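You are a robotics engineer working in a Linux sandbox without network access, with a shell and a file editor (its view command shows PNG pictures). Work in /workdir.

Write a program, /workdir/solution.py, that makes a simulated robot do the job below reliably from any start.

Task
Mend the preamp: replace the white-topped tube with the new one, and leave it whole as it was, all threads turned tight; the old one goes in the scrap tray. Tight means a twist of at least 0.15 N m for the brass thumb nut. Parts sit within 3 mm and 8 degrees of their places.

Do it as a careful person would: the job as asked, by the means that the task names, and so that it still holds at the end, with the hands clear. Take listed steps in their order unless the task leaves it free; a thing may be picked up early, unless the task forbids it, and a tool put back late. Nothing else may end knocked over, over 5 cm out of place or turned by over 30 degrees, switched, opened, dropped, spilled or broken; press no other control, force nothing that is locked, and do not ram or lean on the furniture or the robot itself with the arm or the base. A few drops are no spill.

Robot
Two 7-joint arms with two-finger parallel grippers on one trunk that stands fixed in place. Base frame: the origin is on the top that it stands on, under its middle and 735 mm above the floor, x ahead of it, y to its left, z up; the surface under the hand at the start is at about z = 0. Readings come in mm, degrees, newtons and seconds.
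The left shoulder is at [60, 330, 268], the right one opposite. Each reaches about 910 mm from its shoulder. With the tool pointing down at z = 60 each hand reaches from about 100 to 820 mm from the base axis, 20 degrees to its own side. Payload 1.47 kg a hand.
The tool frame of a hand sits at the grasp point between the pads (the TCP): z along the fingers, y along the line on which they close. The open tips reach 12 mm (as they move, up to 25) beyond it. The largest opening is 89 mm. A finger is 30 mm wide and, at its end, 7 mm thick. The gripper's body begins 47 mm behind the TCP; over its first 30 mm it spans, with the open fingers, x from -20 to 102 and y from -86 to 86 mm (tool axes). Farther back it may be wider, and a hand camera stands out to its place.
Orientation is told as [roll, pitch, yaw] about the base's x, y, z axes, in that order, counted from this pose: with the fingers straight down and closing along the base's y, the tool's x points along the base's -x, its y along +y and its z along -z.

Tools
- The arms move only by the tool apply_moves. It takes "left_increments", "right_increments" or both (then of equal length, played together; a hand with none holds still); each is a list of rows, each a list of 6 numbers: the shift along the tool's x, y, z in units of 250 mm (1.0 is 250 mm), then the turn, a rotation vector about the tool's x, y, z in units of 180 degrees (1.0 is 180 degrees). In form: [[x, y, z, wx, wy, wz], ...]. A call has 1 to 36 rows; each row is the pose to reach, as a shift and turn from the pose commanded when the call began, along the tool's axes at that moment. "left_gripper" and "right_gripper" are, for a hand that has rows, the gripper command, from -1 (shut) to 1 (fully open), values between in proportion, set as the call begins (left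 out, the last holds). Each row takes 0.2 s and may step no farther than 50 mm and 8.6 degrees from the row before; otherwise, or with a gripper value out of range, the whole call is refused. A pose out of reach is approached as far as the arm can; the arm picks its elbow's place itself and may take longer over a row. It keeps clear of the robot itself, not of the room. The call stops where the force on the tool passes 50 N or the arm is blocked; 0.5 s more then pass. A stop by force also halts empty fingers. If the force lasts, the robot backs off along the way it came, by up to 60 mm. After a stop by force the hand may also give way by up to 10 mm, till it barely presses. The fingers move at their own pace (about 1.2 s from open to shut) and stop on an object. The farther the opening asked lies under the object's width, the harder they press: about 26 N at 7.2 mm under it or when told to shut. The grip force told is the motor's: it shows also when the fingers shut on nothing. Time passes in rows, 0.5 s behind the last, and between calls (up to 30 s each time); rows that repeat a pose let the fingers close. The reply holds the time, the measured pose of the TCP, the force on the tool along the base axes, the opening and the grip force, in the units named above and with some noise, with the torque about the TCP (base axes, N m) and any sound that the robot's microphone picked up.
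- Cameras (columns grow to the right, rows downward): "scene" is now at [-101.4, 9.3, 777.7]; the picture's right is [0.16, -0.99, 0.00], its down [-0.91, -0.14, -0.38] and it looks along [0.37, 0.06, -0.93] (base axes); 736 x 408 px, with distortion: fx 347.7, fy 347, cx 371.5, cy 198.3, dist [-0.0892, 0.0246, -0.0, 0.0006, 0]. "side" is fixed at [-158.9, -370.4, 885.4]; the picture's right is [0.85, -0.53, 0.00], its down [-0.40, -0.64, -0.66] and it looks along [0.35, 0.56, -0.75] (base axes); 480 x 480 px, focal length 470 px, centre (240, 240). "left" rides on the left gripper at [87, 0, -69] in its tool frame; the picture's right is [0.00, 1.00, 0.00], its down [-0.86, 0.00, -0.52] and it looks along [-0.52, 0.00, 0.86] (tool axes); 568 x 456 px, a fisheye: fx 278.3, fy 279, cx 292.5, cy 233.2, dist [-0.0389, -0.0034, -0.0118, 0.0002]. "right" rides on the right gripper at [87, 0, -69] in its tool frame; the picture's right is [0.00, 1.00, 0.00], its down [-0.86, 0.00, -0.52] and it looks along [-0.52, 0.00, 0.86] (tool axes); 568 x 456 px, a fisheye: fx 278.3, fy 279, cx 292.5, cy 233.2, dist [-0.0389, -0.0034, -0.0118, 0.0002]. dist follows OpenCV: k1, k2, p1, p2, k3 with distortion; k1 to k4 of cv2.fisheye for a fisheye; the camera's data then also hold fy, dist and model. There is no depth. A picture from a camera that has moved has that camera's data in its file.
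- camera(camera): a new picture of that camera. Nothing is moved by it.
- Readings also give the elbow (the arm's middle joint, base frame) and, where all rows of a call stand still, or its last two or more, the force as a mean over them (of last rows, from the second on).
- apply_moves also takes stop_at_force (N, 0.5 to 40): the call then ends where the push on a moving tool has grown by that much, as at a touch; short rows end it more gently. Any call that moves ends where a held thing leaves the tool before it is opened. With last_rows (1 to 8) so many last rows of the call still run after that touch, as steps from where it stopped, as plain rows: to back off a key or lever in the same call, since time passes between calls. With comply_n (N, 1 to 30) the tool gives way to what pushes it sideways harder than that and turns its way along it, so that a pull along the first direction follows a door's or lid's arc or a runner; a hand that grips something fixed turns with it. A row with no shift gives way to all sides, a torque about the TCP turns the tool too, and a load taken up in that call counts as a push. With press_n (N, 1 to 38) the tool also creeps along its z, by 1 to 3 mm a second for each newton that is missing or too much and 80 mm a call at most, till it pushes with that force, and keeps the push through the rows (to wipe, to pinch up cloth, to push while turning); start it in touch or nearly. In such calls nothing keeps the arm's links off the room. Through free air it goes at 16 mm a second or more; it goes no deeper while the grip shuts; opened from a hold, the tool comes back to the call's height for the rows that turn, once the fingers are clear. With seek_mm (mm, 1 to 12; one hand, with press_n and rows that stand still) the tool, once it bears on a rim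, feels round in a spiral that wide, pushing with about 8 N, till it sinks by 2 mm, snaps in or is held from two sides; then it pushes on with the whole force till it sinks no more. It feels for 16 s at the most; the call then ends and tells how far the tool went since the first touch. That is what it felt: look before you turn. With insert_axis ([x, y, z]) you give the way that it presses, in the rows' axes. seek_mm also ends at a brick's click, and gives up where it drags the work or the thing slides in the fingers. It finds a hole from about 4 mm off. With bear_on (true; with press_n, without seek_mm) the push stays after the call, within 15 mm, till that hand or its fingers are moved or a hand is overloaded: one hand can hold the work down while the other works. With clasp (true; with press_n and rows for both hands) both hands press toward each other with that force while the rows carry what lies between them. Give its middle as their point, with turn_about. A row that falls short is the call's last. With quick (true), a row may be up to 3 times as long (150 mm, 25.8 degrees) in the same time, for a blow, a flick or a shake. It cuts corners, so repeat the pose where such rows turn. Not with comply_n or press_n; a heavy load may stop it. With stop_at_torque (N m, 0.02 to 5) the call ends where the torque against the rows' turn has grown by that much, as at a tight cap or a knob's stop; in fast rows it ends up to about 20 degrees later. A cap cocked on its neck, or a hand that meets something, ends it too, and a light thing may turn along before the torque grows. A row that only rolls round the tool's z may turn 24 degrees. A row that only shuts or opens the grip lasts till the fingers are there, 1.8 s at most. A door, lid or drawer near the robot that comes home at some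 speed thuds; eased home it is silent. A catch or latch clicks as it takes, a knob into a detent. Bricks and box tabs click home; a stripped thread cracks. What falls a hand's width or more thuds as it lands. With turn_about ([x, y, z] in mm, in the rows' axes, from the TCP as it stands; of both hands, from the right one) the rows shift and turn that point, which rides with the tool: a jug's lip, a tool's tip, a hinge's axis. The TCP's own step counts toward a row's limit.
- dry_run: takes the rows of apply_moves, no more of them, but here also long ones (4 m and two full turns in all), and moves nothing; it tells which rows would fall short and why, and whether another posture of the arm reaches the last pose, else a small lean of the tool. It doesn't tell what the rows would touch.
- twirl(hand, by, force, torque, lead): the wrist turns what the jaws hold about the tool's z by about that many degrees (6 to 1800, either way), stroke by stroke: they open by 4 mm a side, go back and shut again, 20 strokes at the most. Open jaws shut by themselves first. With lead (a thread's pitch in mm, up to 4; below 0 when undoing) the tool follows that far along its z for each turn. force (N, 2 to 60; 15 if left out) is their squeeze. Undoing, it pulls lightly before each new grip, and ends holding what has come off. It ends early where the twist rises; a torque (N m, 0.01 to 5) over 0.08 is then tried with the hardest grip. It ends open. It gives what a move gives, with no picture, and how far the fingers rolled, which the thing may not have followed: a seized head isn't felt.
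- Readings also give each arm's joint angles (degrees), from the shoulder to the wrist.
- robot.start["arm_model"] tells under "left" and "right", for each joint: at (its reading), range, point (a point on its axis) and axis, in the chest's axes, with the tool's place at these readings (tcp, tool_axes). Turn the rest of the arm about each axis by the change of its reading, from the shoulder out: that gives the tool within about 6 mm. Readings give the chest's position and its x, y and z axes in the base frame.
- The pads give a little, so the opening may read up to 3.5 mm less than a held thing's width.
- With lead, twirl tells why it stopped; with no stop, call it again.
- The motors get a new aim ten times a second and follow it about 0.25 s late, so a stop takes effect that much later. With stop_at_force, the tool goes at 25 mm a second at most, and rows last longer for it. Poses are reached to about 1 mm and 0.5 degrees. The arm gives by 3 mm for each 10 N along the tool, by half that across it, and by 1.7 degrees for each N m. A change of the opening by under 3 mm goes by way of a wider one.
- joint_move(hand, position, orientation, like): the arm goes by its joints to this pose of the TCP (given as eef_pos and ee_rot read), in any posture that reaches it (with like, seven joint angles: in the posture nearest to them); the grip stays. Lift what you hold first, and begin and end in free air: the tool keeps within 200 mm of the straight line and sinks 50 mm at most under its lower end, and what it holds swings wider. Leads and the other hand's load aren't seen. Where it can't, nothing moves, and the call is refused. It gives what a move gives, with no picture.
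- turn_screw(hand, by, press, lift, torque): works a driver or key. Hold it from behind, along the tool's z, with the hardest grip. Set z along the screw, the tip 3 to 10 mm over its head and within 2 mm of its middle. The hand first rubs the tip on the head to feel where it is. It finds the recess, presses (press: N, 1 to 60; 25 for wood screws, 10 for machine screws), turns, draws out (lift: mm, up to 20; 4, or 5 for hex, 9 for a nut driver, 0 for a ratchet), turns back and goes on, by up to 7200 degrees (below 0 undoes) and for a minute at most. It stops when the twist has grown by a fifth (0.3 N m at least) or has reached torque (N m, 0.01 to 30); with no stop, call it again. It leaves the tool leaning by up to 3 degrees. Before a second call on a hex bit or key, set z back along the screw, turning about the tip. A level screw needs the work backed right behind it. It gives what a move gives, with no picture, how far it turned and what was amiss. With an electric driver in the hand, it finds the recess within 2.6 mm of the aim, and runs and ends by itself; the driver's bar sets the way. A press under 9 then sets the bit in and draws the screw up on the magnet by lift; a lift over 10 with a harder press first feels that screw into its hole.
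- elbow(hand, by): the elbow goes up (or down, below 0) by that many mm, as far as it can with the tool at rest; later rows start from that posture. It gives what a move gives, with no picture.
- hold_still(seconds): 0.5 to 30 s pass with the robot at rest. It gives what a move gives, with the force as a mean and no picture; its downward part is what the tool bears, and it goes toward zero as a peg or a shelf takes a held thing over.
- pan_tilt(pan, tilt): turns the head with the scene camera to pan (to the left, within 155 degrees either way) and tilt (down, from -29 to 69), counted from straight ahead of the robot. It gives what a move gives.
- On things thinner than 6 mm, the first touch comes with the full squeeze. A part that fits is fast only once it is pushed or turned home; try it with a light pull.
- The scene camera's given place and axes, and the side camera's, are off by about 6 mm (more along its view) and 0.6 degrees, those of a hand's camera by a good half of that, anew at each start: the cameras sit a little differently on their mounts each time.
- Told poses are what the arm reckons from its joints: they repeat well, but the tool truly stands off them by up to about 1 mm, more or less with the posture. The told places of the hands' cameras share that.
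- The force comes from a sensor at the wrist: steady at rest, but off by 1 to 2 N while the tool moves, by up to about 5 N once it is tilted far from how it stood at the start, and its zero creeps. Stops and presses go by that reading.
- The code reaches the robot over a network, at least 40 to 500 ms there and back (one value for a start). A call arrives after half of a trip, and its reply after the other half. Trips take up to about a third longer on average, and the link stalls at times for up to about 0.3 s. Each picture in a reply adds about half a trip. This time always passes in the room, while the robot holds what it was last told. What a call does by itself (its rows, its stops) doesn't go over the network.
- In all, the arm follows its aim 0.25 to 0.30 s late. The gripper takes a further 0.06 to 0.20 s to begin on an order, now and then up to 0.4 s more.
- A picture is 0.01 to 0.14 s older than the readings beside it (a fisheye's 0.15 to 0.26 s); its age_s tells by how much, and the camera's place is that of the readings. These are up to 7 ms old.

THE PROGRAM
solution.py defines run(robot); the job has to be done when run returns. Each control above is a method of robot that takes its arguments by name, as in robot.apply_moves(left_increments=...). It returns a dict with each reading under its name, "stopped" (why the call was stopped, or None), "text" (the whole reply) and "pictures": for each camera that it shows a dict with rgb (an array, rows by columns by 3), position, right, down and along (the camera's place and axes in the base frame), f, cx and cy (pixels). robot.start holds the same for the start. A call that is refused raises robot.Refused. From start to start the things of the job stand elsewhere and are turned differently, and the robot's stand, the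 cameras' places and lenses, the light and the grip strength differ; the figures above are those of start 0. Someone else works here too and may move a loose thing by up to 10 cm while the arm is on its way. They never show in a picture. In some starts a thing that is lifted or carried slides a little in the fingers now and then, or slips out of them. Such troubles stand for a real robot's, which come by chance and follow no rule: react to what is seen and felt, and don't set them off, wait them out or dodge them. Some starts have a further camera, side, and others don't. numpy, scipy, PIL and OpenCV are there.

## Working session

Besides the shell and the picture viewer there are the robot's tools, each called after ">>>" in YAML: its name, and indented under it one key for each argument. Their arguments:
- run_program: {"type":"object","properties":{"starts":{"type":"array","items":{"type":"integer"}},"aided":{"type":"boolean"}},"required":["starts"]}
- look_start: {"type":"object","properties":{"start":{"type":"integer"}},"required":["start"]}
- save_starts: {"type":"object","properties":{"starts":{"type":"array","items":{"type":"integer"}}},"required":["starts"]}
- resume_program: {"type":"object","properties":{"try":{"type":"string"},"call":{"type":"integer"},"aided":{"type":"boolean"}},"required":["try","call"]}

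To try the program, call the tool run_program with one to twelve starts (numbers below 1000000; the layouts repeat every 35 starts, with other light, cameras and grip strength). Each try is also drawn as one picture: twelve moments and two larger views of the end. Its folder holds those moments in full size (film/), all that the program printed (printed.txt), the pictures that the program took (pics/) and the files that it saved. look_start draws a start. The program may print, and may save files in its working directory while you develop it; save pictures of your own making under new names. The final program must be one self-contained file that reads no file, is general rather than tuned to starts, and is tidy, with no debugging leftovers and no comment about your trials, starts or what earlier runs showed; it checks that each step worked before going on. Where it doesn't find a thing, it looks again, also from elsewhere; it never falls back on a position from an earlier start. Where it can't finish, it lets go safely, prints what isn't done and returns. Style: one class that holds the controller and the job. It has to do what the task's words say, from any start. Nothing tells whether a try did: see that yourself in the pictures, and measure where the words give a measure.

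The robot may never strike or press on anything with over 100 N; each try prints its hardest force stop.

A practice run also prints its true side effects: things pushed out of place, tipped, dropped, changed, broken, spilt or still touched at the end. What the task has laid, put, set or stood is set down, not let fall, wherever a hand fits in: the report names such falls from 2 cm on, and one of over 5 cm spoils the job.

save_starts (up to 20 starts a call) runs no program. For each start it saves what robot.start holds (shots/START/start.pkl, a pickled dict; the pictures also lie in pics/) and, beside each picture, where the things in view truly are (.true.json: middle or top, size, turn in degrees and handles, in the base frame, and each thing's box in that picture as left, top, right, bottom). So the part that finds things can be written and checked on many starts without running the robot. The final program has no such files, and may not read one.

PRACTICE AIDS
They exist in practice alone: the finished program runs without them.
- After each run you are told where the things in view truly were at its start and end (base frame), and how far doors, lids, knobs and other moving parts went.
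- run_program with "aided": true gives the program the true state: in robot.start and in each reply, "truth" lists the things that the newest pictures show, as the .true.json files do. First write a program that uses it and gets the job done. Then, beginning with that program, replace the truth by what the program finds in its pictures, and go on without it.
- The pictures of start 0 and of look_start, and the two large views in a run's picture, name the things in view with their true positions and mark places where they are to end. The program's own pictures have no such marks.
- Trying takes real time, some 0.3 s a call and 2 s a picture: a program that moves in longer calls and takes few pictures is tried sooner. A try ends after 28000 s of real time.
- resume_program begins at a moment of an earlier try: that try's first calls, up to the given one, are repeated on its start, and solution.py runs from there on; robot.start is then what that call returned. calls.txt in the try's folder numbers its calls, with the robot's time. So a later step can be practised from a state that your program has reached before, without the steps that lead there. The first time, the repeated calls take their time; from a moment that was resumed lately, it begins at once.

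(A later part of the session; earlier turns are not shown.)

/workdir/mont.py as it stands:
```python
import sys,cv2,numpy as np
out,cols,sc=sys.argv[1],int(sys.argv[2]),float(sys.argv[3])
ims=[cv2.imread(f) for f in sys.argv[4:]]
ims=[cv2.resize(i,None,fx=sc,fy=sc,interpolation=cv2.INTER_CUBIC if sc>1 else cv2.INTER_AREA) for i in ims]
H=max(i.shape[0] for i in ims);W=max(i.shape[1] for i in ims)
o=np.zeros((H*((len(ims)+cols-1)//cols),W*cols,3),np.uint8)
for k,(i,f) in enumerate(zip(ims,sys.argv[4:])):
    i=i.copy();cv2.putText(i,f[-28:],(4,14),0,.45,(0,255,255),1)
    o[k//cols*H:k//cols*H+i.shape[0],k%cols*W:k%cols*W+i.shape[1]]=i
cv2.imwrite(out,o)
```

View /workdir/v/m062.png

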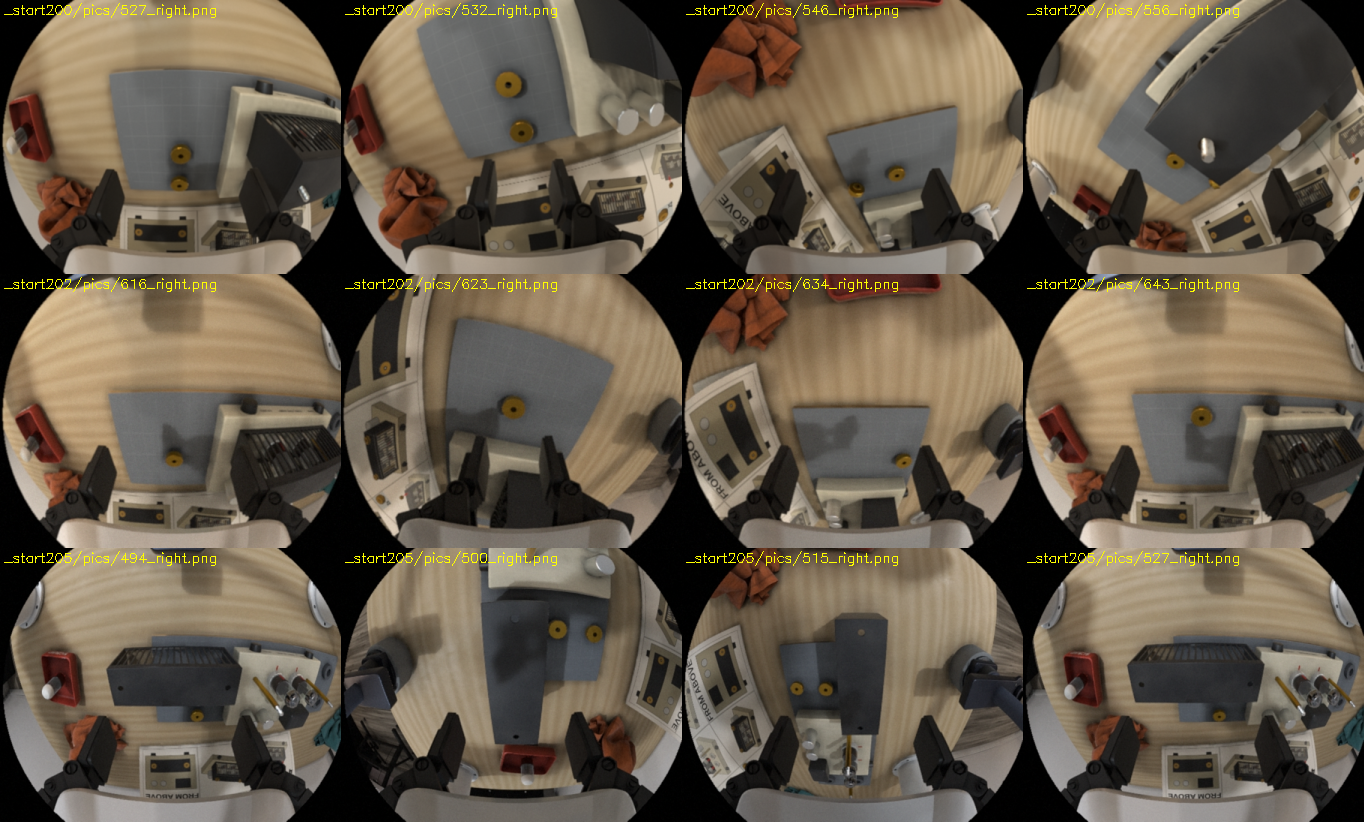

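>>> run_program:
  starts: [208,209,210,211,212,213,214,215,216,217,218,219]

```text
start 208: the program ran to its end; ended at 1247 s after 704 calls; force stops 0; side effects: none; picture: runs/063_start208/film.png
truly, at the start (base frame, mm): tube cage middle [245.0, 200.0, 81.0], turned -90.0 degrees; tube middle [245.0, 226.0, 77.0], turned -90.0 degrees; tube middle [273.0, 395.0, 46.0], turned 76.0 degrees; brass thumb nut middle [245.0, 268.0, 129.0], turned -90.0 degrees; brass thumb nut middle [245.0, 132.0, 129.0], turned -90.0 degrees; white-topped tube middle [245.0, 174.0, 77.0], turned -90.0 degrees; scrap tray top [268.0, -232.0, 4.0], turned -103.0 degrees; preamp leaflet middle [504.0, 210.0, 133.0], turned -96.0 degrees; teal band t-shirt middle [455.0, 622.0, 36.0], its own corners (two of the hem, then the upper outer ends) [[376.0, 622.0, 2.0], [448.0, 633.0, 2.0], [502.0, 529.0, 1.0], [400.0, 705.0, 1.0]], the middle of its top edge [537.0, 609.0, 5.0], 19% lying open; tube preamp middle [269.0, 200.0, 72.0], turned -90.0 degrees; preamp board middle [275.0, 200.0, 12.0], turned -90.0 degrees
truly, at the end (base frame, mm): tube cage middle [245.0, 201.0, 81.0], turned -90.0 degrees; tube middle [245.0, 226.0, 77.0], turned -90.0 degrees; tube middle [246.0, 174.0, 77.0], turned -91.0 degrees; brass thumb nut middle [245.0, 268.0, 129.0], turned 132.0 degrees; brass thumb nut middle [245.0, 132.0, 129.0], turned -125.0 degrees; white-topped tube middle [269.0, -232.0, 41.0], turned -90.0 degrees; scrap tray top [268.0, -232.0, 4.0], turned -103.0 degrees; orange band t-shirt middle [445.0, -222.0, 36.0], its own corners (two of the hem, then the upper outer ends) [[524.0, -223.0, 2.0], [452.0, -233.0, 2.0], [398.0, -130.0,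 1.0], [500.0, -305.0, 1.0]], the middle of its top edge [363.0, -209.0, 5.0], 19% lying open; preamp leaflet middle [504.0, 210.0, 133.0], turned -96.0 degrees; tube preamp middle [269.0, 200.0, 72.0], turned -90.0 degrees; scrap tray middle [268.0, -232.0, 14.0], turned -103.0 degrees; preamp board middle [275.0, 200.0, 12.0], turned -90.0 degrees
The preamp is mended.

start 209: the program ran to its end; ended at 1512 s after 712 calls; force stops 0; side effects: none; picture: runs/063_start209/film.png
truly, at the start (base frame, mm): tube cage middle [245.0, 200.0, 81.0], turned -90.0 degrees; tube middle [245.0, 226.0, 77.0], turned -90.0 degrees; tube middle [212.0, 40.0, 46.0], turned 74.0 degrees; brass thumb nut middle [245.0, 268.0, 129.0], turned -90.0 degrees; brass thumb nut middle [245.0, 132.0, 129.0], turned -90.0 degrees; white-topped tube middle [245.0, 174.0, 77.0], turned -90.0 degrees; scrap tray top [214.0, -244.0, 4.0], turned -73.0 degrees; preamp leaflet middle [506.0, 239.0, 133.0], turned -89.0 degrees; orange band t-shirt middle [445.0, -222.0, 36.0], its own corners (two of the hem, then the upper outer ends) [[524.0, -223.0, 2.0], [452.0, -233.0, 2.0], [398.0, -130.0, 1.0], [500.0, -305.0, 1.0]], the middle of its top edge [363.0, -209.0, 5.0], 19% lying open; tube preamp middle [269.0, 200.0, 72.0], turned -90.0 degrees; teal band t-shirt middle [455.0, 622.0, 36.0], its own corners (two of the hem, then the upper outer ends) [[376.0, 622.0, 2.0], [448.0, 633.0, 2.0], [502.0, 529.0, 1.0], [400.0, 705.0, 1.0]], the middle of its top edge [537.0, 609.0, 5.0], 19% lying open; preamp board middle [275.0, 200.0, 12.0], turned -90.0 degrees
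truly, at the end (base frame, mm): tube cage middle [247.0, 201.0, 81.0], turned -90.0 degrees; tube middle [246.0, 227.0, 77.0], turned -90.0 degrees; tube middle [246.0, 175.0, 77.0], turned -96.0 degrees; brass thumb nut middle [246.0, 269.0, 129.0], turned 116.0 degrees; brass thumb nut middle [246.0, 133.0, 129.0], turned -126.0 degrees; white-topped tube middle [215.0, -244.0, 41.0], turned -90.0 degrees; scrap tray top [214.0, -244.0, 4.0], turned -73.0 degrees; orange band t-shirt middle [445.0, -222.0, 36.0], its own corners (two of the hem, then the upper outer ends) [[524.0, -223.0, 2.0], [452.0, -233.0, 2.0], [398.0, -130.0, 1.0], [500.0, -305.0, 1.0]], the middle of its top edge [363.0, -209.0, 5.0], 19% lying open; preamp leaflet middle [506.0, 239.0, 133.0], turned -89.0 degrees; tube preamp middle [270.0, 201.0, 72.0], turned -90.0 degrees; preamp board middle [275.0, 200.0, 12.0], turned -90.0 degrees; scrap tray middle [214.0, -244.0, 14.0], turned -73.0 degrees
Trying to tighten the left nut: the left nut slipped out
The preamp is mended.

start 210: the program ran to its end; ended at 2212 s after 1081 calls; force stops 0; side effects: none; picture: runs/063_start210/film.png
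truly, at the start (base frame, mm): tube cage middle [195.0, 150.0, 81.0], turned -90.0 degrees; tube middle [195.0, 176.0, 77.0], turned -90.0 degrees; tube middle [87.0, 220.0, 37.0], turned 159.0 degrees; brass thumb nut middle [195.0, 218.0, 129.0], turned -90.0 degrees; brass thumb nut middle [195.0, 82.0, 129.0], turned -90.0 degrees; white-topped tube middle [195.0, 124.0, 77.0], turned -90.0 degrees; scrap tray top [229.0, -220.0, 4.0], turned -89.0 degrees; preamp leaflet middle [511.0, 132.0, 133.0], turned -94.0 degrees; teal band t-shirt middle [405.0, 572.0, 36.0], its own corners (two of the hem, then the upper outer ends) [[326.0, 572.0, 2.0], [398.0, 583.0, 2.0], [452.0, 479.0, 1.0], [350.0, 655.0, 1.0]], the middle of its top edge [487.0, 559.0, 5.0], 19% lying open; tube preamp middle [219.0, 150.0, 72.0], turned -90.0 degrees; preamp board middle [225.0, 150.0, 12.0], turned -90.0 degrees
truly, at the end (base frame, mm): tube cage middle [196.0, 151.0, 81.0], turned -90.0 degrees; tube middle [195.0, 178.0, 77.0], turned -90.0 degrees; tube middle [196.0, 126.0, 77.0], turned -93.0 degrees; brass thumb nut middle [196.0, 220.0, 129.0], turned -63.0 degrees; brass thumb nut middle [195.0, 84.0, 129.0], turned 81.0 degrees; white-topped tube middle [230.0, -219.0, 41.0], turned -90.0 degrees; scrap tray top [229.0, -220.0, 4.0], turned -89.0 degrees; preamp leaflet middle [511.0, 132.0, 133.0], turned -94.0 degrees; tube preamp middle [219.0, 151.0, 72.0], turned -90.0 degrees; orange band t-shirt middle [395.0, -272.0, 36.0], its own corners (two of the hem, then the upper outer ends) [[474.0, -272.0, 2.0], [402.0, -283.0, 2.0], [348.0, -179.0, 1.0], [450.0, -355.0, 1.0]], the middle of its top edge [313.0, -259.0, 5.0], 19% lying open; scrap tray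 middle [229.0, -220.0, 14.0], turned -89.0 degrees; preamp board middle [225.0, 151.0, 12.0], turned -90.0 degrees
Trying to take off the left nut: the left nut slipped out
Trying to take off the left nut: the left nut is caught
Trying to tighten the left nut: the fingers found no room round the left nut
The preamp is mended.

start 211: the program ran to its end; ended at 1215 s after 678 calls; force stops 0; side effects: none; picture: runs/063_start211/film.png
truly, at the start (base frame, mm): tube cage middle [195.0, 150.0, 81.0], turned -90.0 degrees; tube middle [223.0, 383.0, 46.0], turned 158.0 degrees; brass thumb nut middle [195.0, 218.0, 129.0], turned -90.0 degrees; brass thumb nut middle [195.0, 82.0, 129.0], turned -90.0 degrees; scrap tray top [229.0, -198.0, 4.0], turned -108.0 degrees; preamp leaflet middle [495.0, 104.0, 133.0], turned -75.0 degrees; teal band t-shirt middle [405.0, 572.0, 36.0], its own corners (two of the hem, then the upper outer ends) [[326.0, 572.0, 2.0], [398.0, 583.0, 2.0], [452.0, 479.0, 1.0], [350.0, 655.0, 1.0]], the middle of its top edge [487.0, 559.0, 5.0], 19% lying open; tube preamp middle [219.0, 150.0, 72.0], turned -90.0 degrees; preamp board middle [225.0, 150.0, 12.0], turned -90.0 degrees
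truly, at the end (base frame, mm): tube cage middle [194.0, 150.0, 81.0], turned -90.0 degrees; tube middle [195.0, 177.0, 77.0], turned -90.0 degrees; tube middle [194.0, 125.0, 77.0], turned -93.0 degrees; brass thumb nut middle [195.0, 219.0, 129.0], turned -53.0 degrees; brass thumb nut middle [194.0, 83.0, 129.0], turned -121.0 degrees; white-topped tube middle [230.0, -196.0, 41.0], turned -90.0 degrees; scrap tray top [229.0, -198.0, 4.0], turned -108.0 degrees; preamp leaflet middle [495.0, 104.0, 133.0], turned -75.0 degrees; tube preamp middle [219.0, 151.0, 72.0], turned -90.0 degrees; orange band t-shirt middle [395.0, -272.0, 36.0], its own corners (two of the hem, then the upper outer ends) [[474.0, -272.0, 2.0], [402.0, -283.0, 2.0], [348.0, -179.0, 1.0], [450.0, -355.0, 1.0]], the middle of its top edge [313.0, -259.0, 5.0], 19% lying open; scrap tray middle [229.0, -198.0, 14.0], turned -108.0 degrees; preamp board middle [225.0, 150.0, 12.0], turned -90.0 degrees
The preamp is mended.

start 212: the program ran to its end; ended at 1409 s after 741 calls; force stops 0; side effects: none; picture: runs/063_start212/film.png
truly, at the start (base frame, mm): tube cage middle [245.0, 200.0, 81.0], turned -90.0 degrees; tube middle [245.0, 226.0, 77.0], turned -90.0 degrees; tube middle [338.0, 330.0, 36.0], turned -170.0 degrees; brass thumb nut middle [245.0, 268.0, 129.0], turned -90.0 degrees; brass thumb nut middle [245.0, 132.0, 129.0], turned -90.0 degrees; white-topped tube middle [245.0, 174.0, 77.0], turned -90.0 degrees; scrap tray top [239.0, -235.0, 4.0], turned -82.0 degrees; preamp leaflet middle [529.0, 218.0, 133.0], turned -96.0 degrees; teal band t-shirt middle [455.0, 622.0, 36.0], its own corners (two of the hem, then the upper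 outer ends) [[376.0, 622.0, 2.0], [448.0, 633.0, 2.0], [502.0, 529.0, 1.0], [400.0, 705.0, 1.0]], the middle of its top edge [537.0, 609.0, 5.0], 19% lying open; orange band t-shirt middle [445.0, -222.0, 36.0], its own corners (two of the hem, then the upper outer ends) [[524.0, -222.0, 2.0], [452.0, -233.0, 2.0], [398.0, -129.0, 1.0], [500.0, -305.0, 1.0]], the middle of its top edge [363.0, -209.0, 5.0], 19% lying open; tube preamp middle [269.0, 200.0, 72.0], turned -90.0 degrees; preamp board middle [275.0, 200.0, 12.0], turned -90.0 degrees
truly, at the end (base frame, mm): tube cage middle [245.0, 200.0, 81.0], turned -90.0 degrees; tube middle [245.0, 226.0, 77.0], turned -90.0 degrees; tube middle [245.0, 174.0, 77.0], turned -88.0 degrees; brass thumb nut middle [245.0, 268.0, 129.0], turned 126.0 degrees; brass thumb nut middle [245.0, 132.0, 129.0], turned -126.0 degrees; white-topped tube middle [240.0, -234.0, 41.0], turned -90.0 degrees; scrap tray top [239.0, -235.0, 4.0], turned -82.0 degrees; orange band t-shirt middle [445.0, -222.0, 36.0], its own corners (two of the hem, then the upper outer ends) [[524.0, -222.0, 2.0], [452.0, -233.0, 2.0], [398.0, -129.0, 1.0], [500.0, -305.0, 1.0]], the middle of its top edge [363.0, -209.0, 5.0], 19% lying open; preamp leaflet middle [529.0, 218.0, 133.0], turned -96.0 degrees; tube preamp middle [269.0, 200.0, 72.0], turned -90.0 degrees; scrap tray middle [239.0, -235.0, 14.0], turned -82.0 degrees; preamp board middle [275.0, 200.0, 12.0], turned -90.0 degrees
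The preamp is mended.

start 213: the program ran to its end; ended at 4220 s after 2238 calls; force stops 0; side effects: none; picture: runs/063_start213/film.png
truly, at the start (base frame, mm): tube cage middle [245.0, 200.0, 81.0], turned -90.0 degrees; tube middle [245.0, 226.0, 77.0], turned -90.0 degrees; tube middle [230.0, 340.0, 46.0], turned -56.0 degrees; brass thumb nut middle [245.0, 268.0, 129.0], turned -90.0 degrees; brass thumb nut middle [245.0, 132.0, 129.0], turned -90.0 degrees; white-topped tube middle [245.0, 174.0, 77.0], turned -90.0 degrees; scrap tray top [229.0, -238.0, 4.0], turned -93.0 degrees; preamp leaflet middle [504.0, 210.0, 133.0], turned -91.0 degrees; tube preamp middle [269.0, 200.0, 72.0], turned -90.0 degrees; preamp board middle [275.0, 200.0, 12.0], turned -90.0 degrees; teal band t-shirt middle [455.0, 622.0, 36.0], its own corners (two of the hem, then the upper outer ends) [[376.0, 622.0, 2.0], [448.0, 633.0, 2.0], [502.0, 529.0, 1.0], [400.0, 705.0, 1.0]], the middle of its top edge [537.0, 609.0, 5.0], 19% lying open
truly, at the end (base frame, mm): tube cage middle [359.0, -58.0, 36.0], turned -95.0 degrees; tube middle [245.0, 226.0, 77.0], turned -90.0 degrees; tube middle [262.0, 30.0, 24.0], turned -160.0 degrees; brass thumb nut middle [286.0, 42.0, 16.0], turned -38.0 degrees; brass thumb nut middle [230.0, -2.0, 21.0], turned -46.0 degrees; white-topped tube middle [245.0, 174.0, 77.0], turned -90.0 degrees; scrap tray top [229.0, -238.0, 4.0], turned -93.0 degrees; orange band t-shirt middle [445.0, -222.0, 36.0], its own corners (two of the hem, then the upper outer ends) [[524.0, -223.0, 2.0], [452.0, -233.0, 2.0], [408.0, -132.0, 1.0], [500.0, -305.0, 1.0]], the middle of its top edge [363.0, -209.0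, 5.0], 19% lying open; preamp leaflet middle [505.0, 210.0, 133.0], turned -90.0 degrees; tube preamp middle [269.0, 200.0, 72.0], turned -90.0 degrees; scrap tray middle [229.0, -238.0, 14.0], turned -93.0 degrees; preamp board middle [275.0, 200.0, 12.0], turned -90.0 degrees
Trying to take off the right nut: the right nut slipped out
Trying to take off the cage: there is no clear way for the arm
Trying to set the cage down: there is no clear way for the arm
Trying to set the cage down: there is no clear way for the arm
Trying to take off the cage: the cage isn't to be seen
Trying to take off the cage: the cage isn't to be seen
Trying to take off the cage: the cage isn't to be seen
Trying to take off the cage: the cage isn't to be seen
Trying to take off the cage: the cage isn't to be seen
Trying to take off the cage: the cage isn't to be seen
Not done: take off the cage; lay the nuts ready; put the old tube in the tray; fit the new tube; put the cage back; tighten the right nut; tighten the left nut; try both nuts again

start 214: the program ran to its end; ended at 1274 s after 703 calls; force stops 0; side effects: none; picture: runs/063_start214/film.png
truly, at the start (base frame, mm): tube cage middle [245.0, 200.0, 81.0], turned -90.0 degrees; tube middle [245.0, 226.0, 77.0], turned -90.0 degrees; tube middle [134.0, 182.0, 37.0], turned 74.0 degrees; brass thumb nut middle [245.0, 268.0, 129.0], turned -90.0 degrees; brass thumb nut middle [245.0, 132.0, 129.0], turned -90.0 degrees; white-topped tube middle [245.0, 174.0, 77.0], turned -90.0 degrees; scrap tray top [247.0, -205.0, 4.0], turned -91.0 degrees; preamp leaflet middle [511.0, 218.0, 133.0], turned -92.0 degrees; tube preamp middle [269.0, 200.0, 72.0], turned -90.0 degrees; preamp board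 middle [275.0, 200.0, 12.0], turned -90.0 degrees
truly, at the end (base frame, mm): tube cage middle [244.0, 199.0, 81.0], turned -90.0 degrees; tube middle [245.0, 226.0, 77.0], turned -90.0 degrees; tube middle [245.0, 174.0, 77.0], turned -88.0 degrees; brass thumb nut middle [245.0, 268.0, 129.0], turned -48.0 degrees; brass thumb nut middle [244.0, 132.0, 129.0], turned -128.0 degrees; white-topped tube middle [249.0, -203.0, 41.0], turned -90.0 degrees; scrap tray top [247.0, -205.0, 4.0], turned -91.0 degrees; orange band t-shirt middle [445.0, -222.0, 36.0], its own corners (two of the hem, then the upper outer ends) [[524.0, -223.0, 2.0], [452.0, -233.0, 2.0], [398.0, -130.0, 1.0], [500.0, -305.0, 1.0]], the middle of its top edge [363.0, -209.0, 5.0], 19% lying open; preamp leaflet middle [511.0, 218.0, 133.0], turned -92.0 degrees; scrap tray middle [247.0, -205.0, 14.0], turned -91.0 degrees; tube preamp middle [269.0, 200.0, 72.0], turned -90.0 degrees; preamp board middle [275.0, 200.0, 12.0], turned -90.0 degrees
The preamp is mended.

start 215: the program ran to its end; ended at 1281 s after 672 calls; force stops 0; side effects: none; picture: runs/063_start215/film.png
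truly, at the start (base frame, mm): tube cage middle [245.0, 200.0, 81.0], turned -90.0 degrees; tube middle [245.0, 226.0, 77.0], turned -90.0 degrees; tube middle [232.0, 423.0, 46.0], turned 99.0 degrees; brass thumb nut middle [245.0, 268.0, 129.0], turned -90.0 degrees; brass thumb nut middle [245.0, 132.0, 129.0], turned -90.0 degrees; white-topped tube middle [245.0, 174.0, 77.0], turned -90.0 degrees; scrap tray top [260.0, -228.0, 4.0], turned -77.0 degrees; teal band t-shirt middle [455.0, 622.0, 36.0], its own corners (two of the hem, then the upper outer ends) [[376.0, 622.0, 2.0], [448.0, 633.0, 2.0], [502.0, 529.0, 1.0], [400.0, 705.0, 1.0]], the middle of its top edge [537.0, 609.0, 5.0], 19% lying open; preamp leaflet middle [557.0, 165.0, 133.0], turned -92.0 degrees; tube preamp middle [269.0, 200.0, 72.0], turned -90.0 degrees; preamp board middle [275.0, 200.0, 12.0], turned -90.0 degrees; orange band t-shirt middle [445.0, -222.0, 36.0], its own corners (two of the hem, then the upper outer ends) [[524.0, -223.0, 2.0], [452.0, -233.0, 2.0], [398.0, -130.0, 1.0], [500.0, -305.0, 1.0]], the middle of its top edge [363.0, -209.0, 5.0], 19% lying open
truly, at the end (base frame, mm): tube cage middle [246.0, 199.0, 81.0], turned -90.0 degrees; tube middle [245.0, 226.0, 77.0], turned -90.0 degrees; tube middle [245.0, 174.0, 77.0], turned -90.0 degrees; brass thumb nut middle [245.0, 268.0, 129.0], turned 132.0 degrees; brass thumb nut middle [245.0, 132.0, 129.0], turned -123.0 degrees; white-topped tube middle [260.0, -228.0, 41.0], turned -90.0 degrees; scrap tray top [260.0, -228.0, 4.0], turned -77.0 degrees; orange band t-shirt middle [445.0, -222.0, 36.0], its own corners (two of the hem, then the upper outer ends) [[524.0, -223.0, 2.0], [452.0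, -233.0, 2.0], [398.0, -130.0, 1.0], [500.0, -305.0, 1.0]], the middle of its top edge [363.0, -209.0, 5.0], 19% lying open; preamp leaflet middle [557.0, 165.0, 133.0], turned -92.0 degrees; tube preamp middle [269.0, 200.0, 72.0], turned -90.0 degrees; scrap tray middle [260.0, -228.0, 14.0], turned -77.0 degrees; preamp board middle [275.0, 200.0, 12.0], turned -90.0 degrees
The preamp is mended.

start 216: the program ran to its end; ended at 1805 s after 822 calls; force stops 0; side effects: none; picture: runs/063_start216/film.png
truly, at the start (base frame, mm): tube cage middle [195.0, 150.0, 81.0], turned -90.0 degrees; tube middle [195.0, 176.0, 77.0], turned -90.0 degrees; tube middle [240.0, 283.0, 35.0], turned -54.0 degrees; brass thumb nut middle [195.0, 218.0, 129.0], turned -90.0 degrees; brass thumb nut middle [195.0, 82.0, 129.0], turned -90.0 degrees; white-topped tube middle [195.0, 124.0, 77.0], turned -90.0 degrees; scrap tray top [221.0, -213.0, 4.0], turned -86.0 degrees; preamp leaflet middle [491.0, 110.0, 133.0], turned -89.0 degrees; teal band t-shirt middle [405.0, 572.0, 36.0], its own corners (two of the hem, then the upper outer ends) [[326.0, 572.0, 2.0], [398.0, 583.0, 2.0], [452.0, 479.0, 1.0], [350.0, 655.0, 1.0]], the middle of its top edge [487.0, 559.0, 5.0], 19% lying open; tube preamp middle [219.0, 150.0, 72.0], turned -90.0 degrees; preamp board middle [225.0, 150.0, 12.0], turned -90.0 degrees; orange band t-shirt middle [395.0, -272.0, 36.0], its own corners (two of the hem, then the upper outer ends) [[474.0, -272.0, 2.0], [402.0, -283.0, 2.0], [348.0, -179.0, 1.0], [450.0, -355.0, 1.0]], the middle of its top edge [313.0, -259.0, 5.0], 19% lying open; scrap tray middle [221.0, -213.0, 14.0], turned -86.0 degrees
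truly, at the end (base frame, mm): tube cage middle [195.0, 150.0, 81.0], turned -90.0 degrees; tube middle [196.0, 177.0, 77.0], turned -90.0 degrees; tube middle [196.0, 125.0, 77.0], turned -89.0 degrees; brass thumb nut middle [196.0, 219.0, 129.0], turned 128.0 degrees; brass thumb nut middle [195.0, 83.0, 129.0], turned -144.0 degrees; white-topped tube middle [223.0, -211.0, 41.0], turned -90.0 degrees; scrap tray top [221.0, -213.0, 4.0], turned -86.0 degrees; preamp leaflet middle [491.0, 110.0, 133.0], turned -89.0 degrees; tube preamp middle [220.0, 151.0, 72.0], turned -90.0 degrees; orange band t-shirt middle [395.0, -272.0, 36.0], its own corners (two of the hem, then the upper outer ends) [[474.0, -272.0, 2.0], [402.0, -283.0, 2.0], [348.0, -179.0, 1.0], [450.0, -355.0, 1.0]], the middle of its top edge [313.0, -259.0, 5.0], 19% lying open; scrap tray middle [221.0, -213.0, 14.0], turned -86.0 degrees; preamp board middle [225.0, 150.0, 12.0], turned -90.0 degrees
Trying to tighten the right nut: the right nut slipped out
Trying to tighten the right nut: the fingers missed the right nut
Trying to tighten the right nut: the right nut slipped out
The preamp is mended.

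start 217: the program ran to its end; ended at 1231 s after 661 calls; force stops 0; side effects: none; picture: runs/063_start217/film.png
truly, at the start (base frame, mm): tube cage middle [245.0, 200.0, 81.0], turned -90.0 degrees; tube middle [245.0, 226.0, 77.0], turned -90.0 degrees; tube middle [201.0, 349.0, 46.0], turned 50.0 degrees; brass thumb nut middle [245.0, 268.0, 129.0], turned -90.0 degrees; brass thumb nut middle [245.0, 132.0, 129.0], turned -90.0 degrees; white-topped tube middle [245.0, 174.0, 77.0], turned -90.0 degrees; scrap tray top [222.0, -240.0, 4.0], turned -95.0 degrees; preamp leaflet middle [529.0, 182.0, 133.0], turned -103.0 degrees; teal band t-shirt middle [455.0, 622.0, 36.0], its own corners (two of the hem, then the upper outer ends) [[376.0, 622.0, 2.0], [448.0, 633.0, 2.0], [502.0, 529.0, 1.0], [400.0, 705.0, 1.0]], the middle of its top edge [537.0, 609.0, 5.0], 19% lying open; tube preamp middle [269.0, 200.0, 72.0], turned -90.0 degrees; preamp board middle [275.0, 200.0, 12.0], turned -90.0 degrees; orange band t-shirt middle [445.0, -222.0, 36.0], its own corners (two of the hem, then the upper outer ends) [[524.0, -222.0, 2.0], [452.0, -233.0, 2.0], [398.0, -129.0, 1.0], [500.0, -305.0, 1.0]], the middle of its top edge [363.0, -209.0, 5.0], 19% lying open
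truly, at the end (base frame, mm): tube cage middle [246.0, 200.0, 81.0], turned -90.0 degrees; tube middle [246.0, 227.0, 77.0], turned -90.0 degrees; tube middle [247.0, 174.0, 77.0], turned -92.0 degrees; brass thumb nut middle [246.0, 269.0, 129.0], turned 132.0 degrees; brass thumb nut middle [246.0, 133.0, 129.0], turned -126.0 degrees; white-topped tube middle [222.0, -239.0, 41.0], turned -90.0 degrees; scrap tray top [222.0, -240.0, 4.0], turned -95.0 degrees; orange band t-shirt middle [445.0, -222.0, 36.0], its own corners (two of the hem, then the upper outer ends) [[524.0, -222.0, 2.0], [452.0, -233.0, 2.0], [398.0, -129.0, 1.0], [500.0, -305.0, 1.0]], the middle of its top edge [363.0, -209.0, 5.0], 19% lying open; preamp leaflet middle [529.0, 182.0, 133.0], turned -103.0 degrees; tube preamp middle [270.0, 201.0, 72.0], turned -90.0 degrees; scrap tray middle [222.0, -240.0, 14.0], turned -95.0 degrees; preamp board middle [275.0, 200.0, 12.0], turned -90.0 degrees
The preamp is mended.

start 218: the program ran to its end; ended at 1331 s after 677 calls; force stops 0; side effects: none; picture: runs/063_start218/film.png
truly, at the start (base frame, mm): tube cage middle [245.0, 200.0, 81.0], turned -90.0 degrees; tube middle [245.0, 226.0, 77.0], turned -90.0 degrees; tube middle [141.0, 221.0, 37.0], turned 119.0 degrees; brass thumb nut middle [245.0, 268.0, 129.0], turned -90.0 degrees; brass thumb nut middle [245.0, 132.0, 129.0], turned -90.0 degrees; white-topped tube middle [245.0, 174.0, 77.0], turned -90.0 degrees; scrap tray top [251.0, -224.0, 4.0], turned -73.0 degrees; teal band t-shirt middle [455.0, 622.0, 36.0], its own corners (two of the hem, then the upper outer ends) [[376.0, 622.0, 2.0], [448.0, 633.0, 2.0], [502.0, 529.0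, 1.0], [400.0, 705.0, 1.0]], the middle of its top edge [537.0, 609.0, 5.0], 19% lying open; preamp leaflet middle [509.0, 205.0, 133.0], turned -86.0 degrees; tube preamp middle [269.0, 200.0, 72.0], turned -90.0 degrees; orange band t-shirt middle [445.0, -222.0, 36.0], its own corners (two of the hem, then the upper outer ends) [[524.0, -223.0, 2.0], [452.0, -233.0, 2.0], [398.0, -130.0, 1.0], [500.0, -305.0, 1.0]], the middle of its top edge [363.0, -209.0, 5.0], 19% lying open; preamp board middle [275.0, 200.0, 12.0], turned -90.0 degrees
truly, at the end (base frame, mm): tube cage middle [244.0, 200.0, 81.0], turned -90.0 degrees; tube middle [245.0, 227.0, 77.0], turned -90.0 degrees; tube middle [246.0, 175.0, 77.0], turned -94.0 degrees; brass thumb nut middle [245.0, 269.0, 129.0], turned -55.0 degrees; brass thumb nut middle [245.0, 133.0, 129.0], turned -125.0 degrees; white-topped tube middle [252.0, -223.0, 41.0], turned -94.0 degrees; scrap tray top [251.0, -224.0, 4.0], turned -73.0 degrees; orange band t-shirt middle [445.0, -222.0, 36.0], its own corners (two of the hem, then the upper outer ends) [[524.0, -223.0, 2.0], [452.0, -233.0, 2.0], [398.0, -130.0, 1.0], [500.0, -305.0, 1.0]], the middle of its top edge [363.0, -209.0, 5.0], 19% lying open; preamp leaflet middle [509.0, 205.0, 133.0], turned -86.0 degrees; tube preamp middle [269.0, 201.0, 72.0], turned -90.0 degrees; scrap tray middle [251.0, -224.0, 14.0], turned -73.0 degrees; preamp board middle [275.0, 200.0, 12.0], turned -90.0 degrees
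The preamp is mended.

start 219: the program ran to its end; ended at 1264 s after 666 calls; force stops 0; side effects: none; picture: runs/063_start219/film.png
truly, at the start (base frame, mm): tube cage middle [245.0, 200.0, 81.0], turned -90.0 degrees; tube middle [245.0, 226.0, 77.0], turned -90.0 degrees; tube middle [251.0, 452.0, 37.0], turned 1.0 degrees; brass thumb nut middle [245.0, 268.0, 129.0], turned -90.0 degrees; brass thumb nut middle [245.0, 132.0, 129.0], turned -90.0 degrees; white-topped tube middle [245.0, 174.0, 77.0], turned -90.0 degrees; scrap tray top [242.0, -232.0, 4.0], turned -114.0 degrees; teal band t-shirt middle [455.0, 622.0, 36.0], its own corners (two of the hem, then the upper outer ends) [[376.0, 622.0, 2.0], [448.0, 633.0, 2.0], [502.0, 529.0, 1.0], [400.0, 705.0, 1.0]], the middle of its top edge [537.0, 609.0, 5.0], 19% lying open; preamp leaflet middle [573.0, 168.0, 133.0], turned -81.0 degrees; tube preamp middle [269.0, 200.0, 72.0], turned -90.0 degrees; preamp board middle [275.0, 200.0, 12.0], turned -90.0 degrees; orange band t-shirt middle [445.0, -222.0, 36.0], its own corners (two of the hem, then the upper outer ends) [[524.0, -223.0, 2.0], [452.0, -233.0, 2.0], [398.0, -130.0, 1.0], [500.0, -305.0, 1.0]], the middle of its top edge [363.0, -209.0, 5.0], 19% lying open; scrap tray middle [242.0, -232.0, 14.0], turned -114.0 degrees
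truly, at the end (base frame, mm): tube cage middle [246.0, 200.0, 81.0], turned -90.0 degrees; tube middle [246.0, 226.0, 77.0], turned -90.0 degrees; tube middle [246.0, 174.0, 77.0], turned -91.0 degrees; brass thumb nut middle [246.0, 268.0, 129.0], turned 170.0 degrees; brass thumb nut middle [246.0, 132.0, 129.0], turned -125.0 degrees; white-topped tube middle [244.0, -230.0, 41.0], turned -90.0 degrees; scrap tray top [242.0, -232.0, 4.0], turned -114.0 degrees; orange band t-shirt middle [445.0, -222.0, 36.0], its own corners (two of the hem, then the upper outer ends) [[524.0, -223.0, 2.0], [452.0, -233.0, 2.0], [398.0, -130.0, 1.0], [500.0, -305.0, 1.0]], the middle of its top edge [363.0, -209.0, 5.0], 19% lying open; preamp leaflet middle [573.0, 168.0, 133.0], turned -81.0 degrees; tube preamp middle [270.0, 200.0, 72.0], turned -90.0 degrees; scrap tray middle [242.0, -232.0, 14.0], turned -114.0 degrees; preamp board middle [276.0, 200.0, 12.0], turned -90.0 degrees
The preamp is mended.
```

View /workdir/runs/063_start213/film.png

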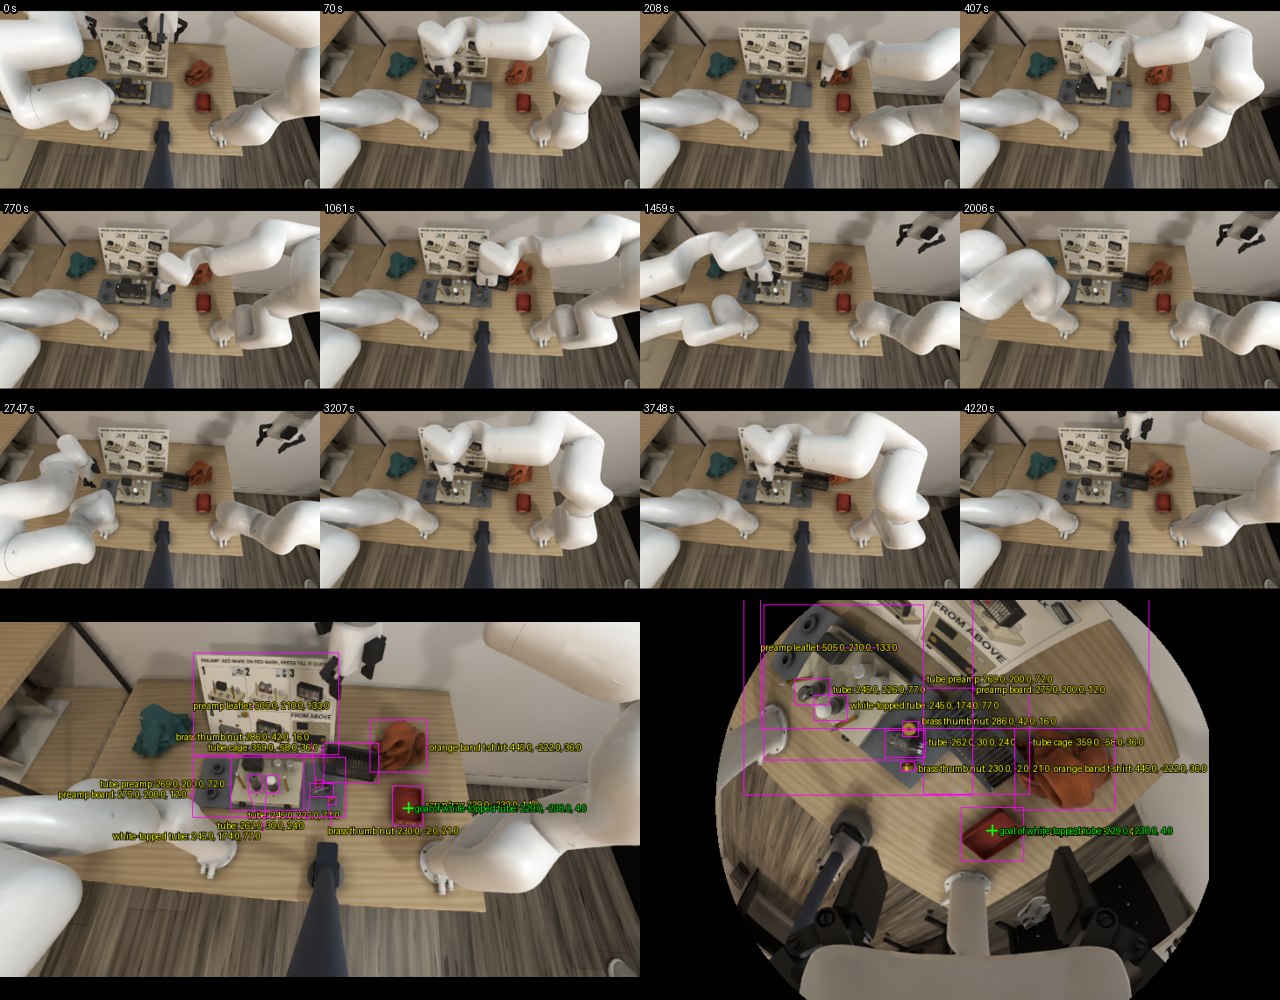

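```bash
cd /workdir; cmp solution.py final_062.py && cmp solution.py runs/063_start213/solution.py && echo same; P=runs/063_start213/pics; L=$(ls $P/*_right.png | sort -t/ -k4 -n | awk -F/ '{split($4,a,"_"); if (a[1]+0>255 && a[1]+0<420) print}' | head -20); echo $L | tr ' ' '\n' | xargs -n1 basename | tr '\n' ' '; python3 mont.py v/m213.png 5 0.5 $L
```

```text
same
286_right.png 290_right.png 295_right.png 300_right.png 305_right.png 309_right.png 313_right.png 317_right.png 386_right.png 391_right.png 395_right.png 400_right.png 404_right.png 408_right.png 412_right.png 417_right.png 
```

View /workdir/v/m213.png

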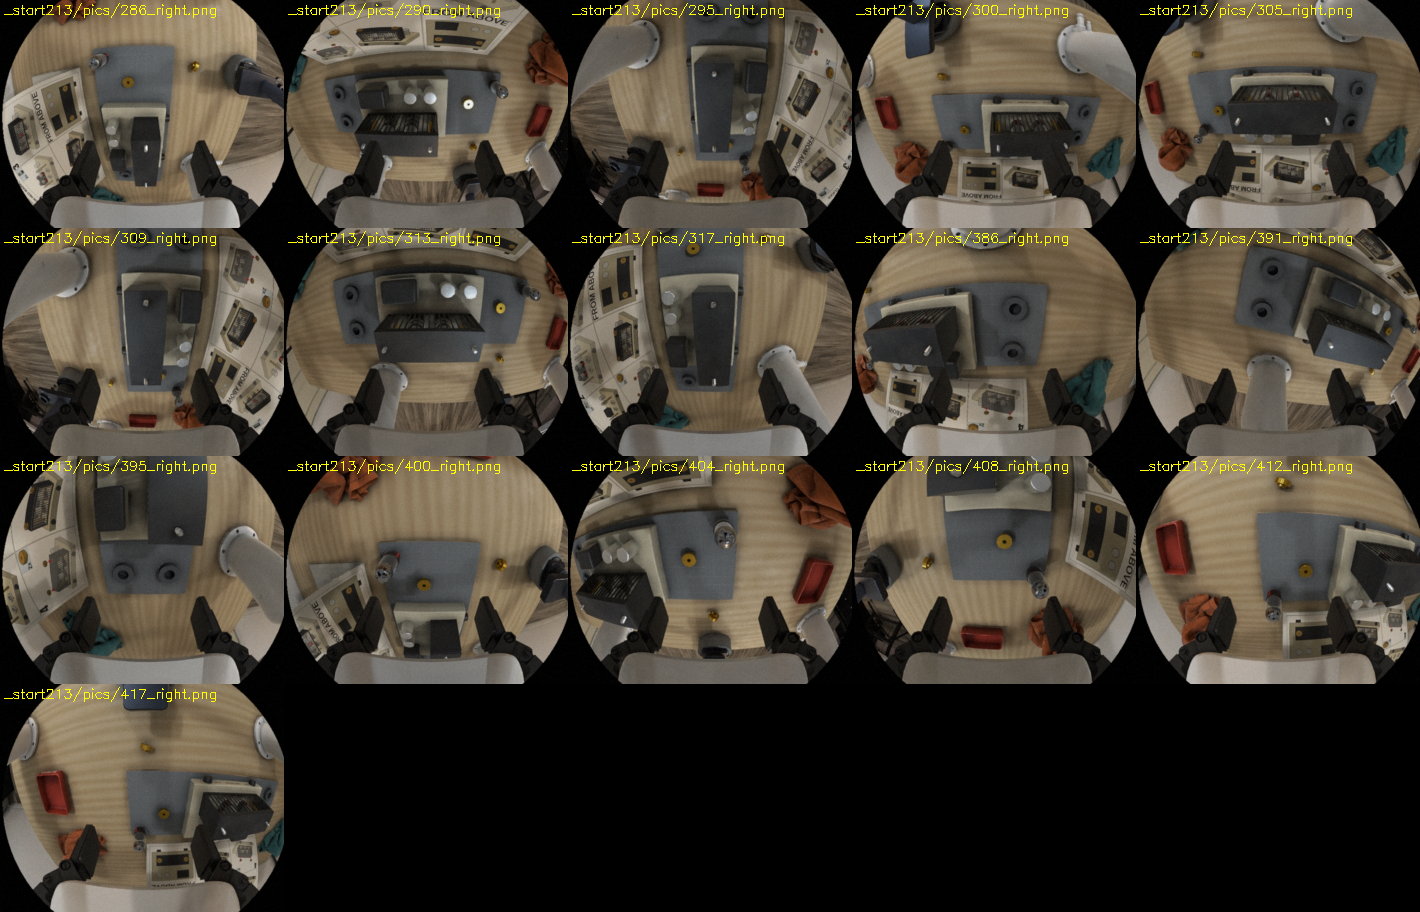

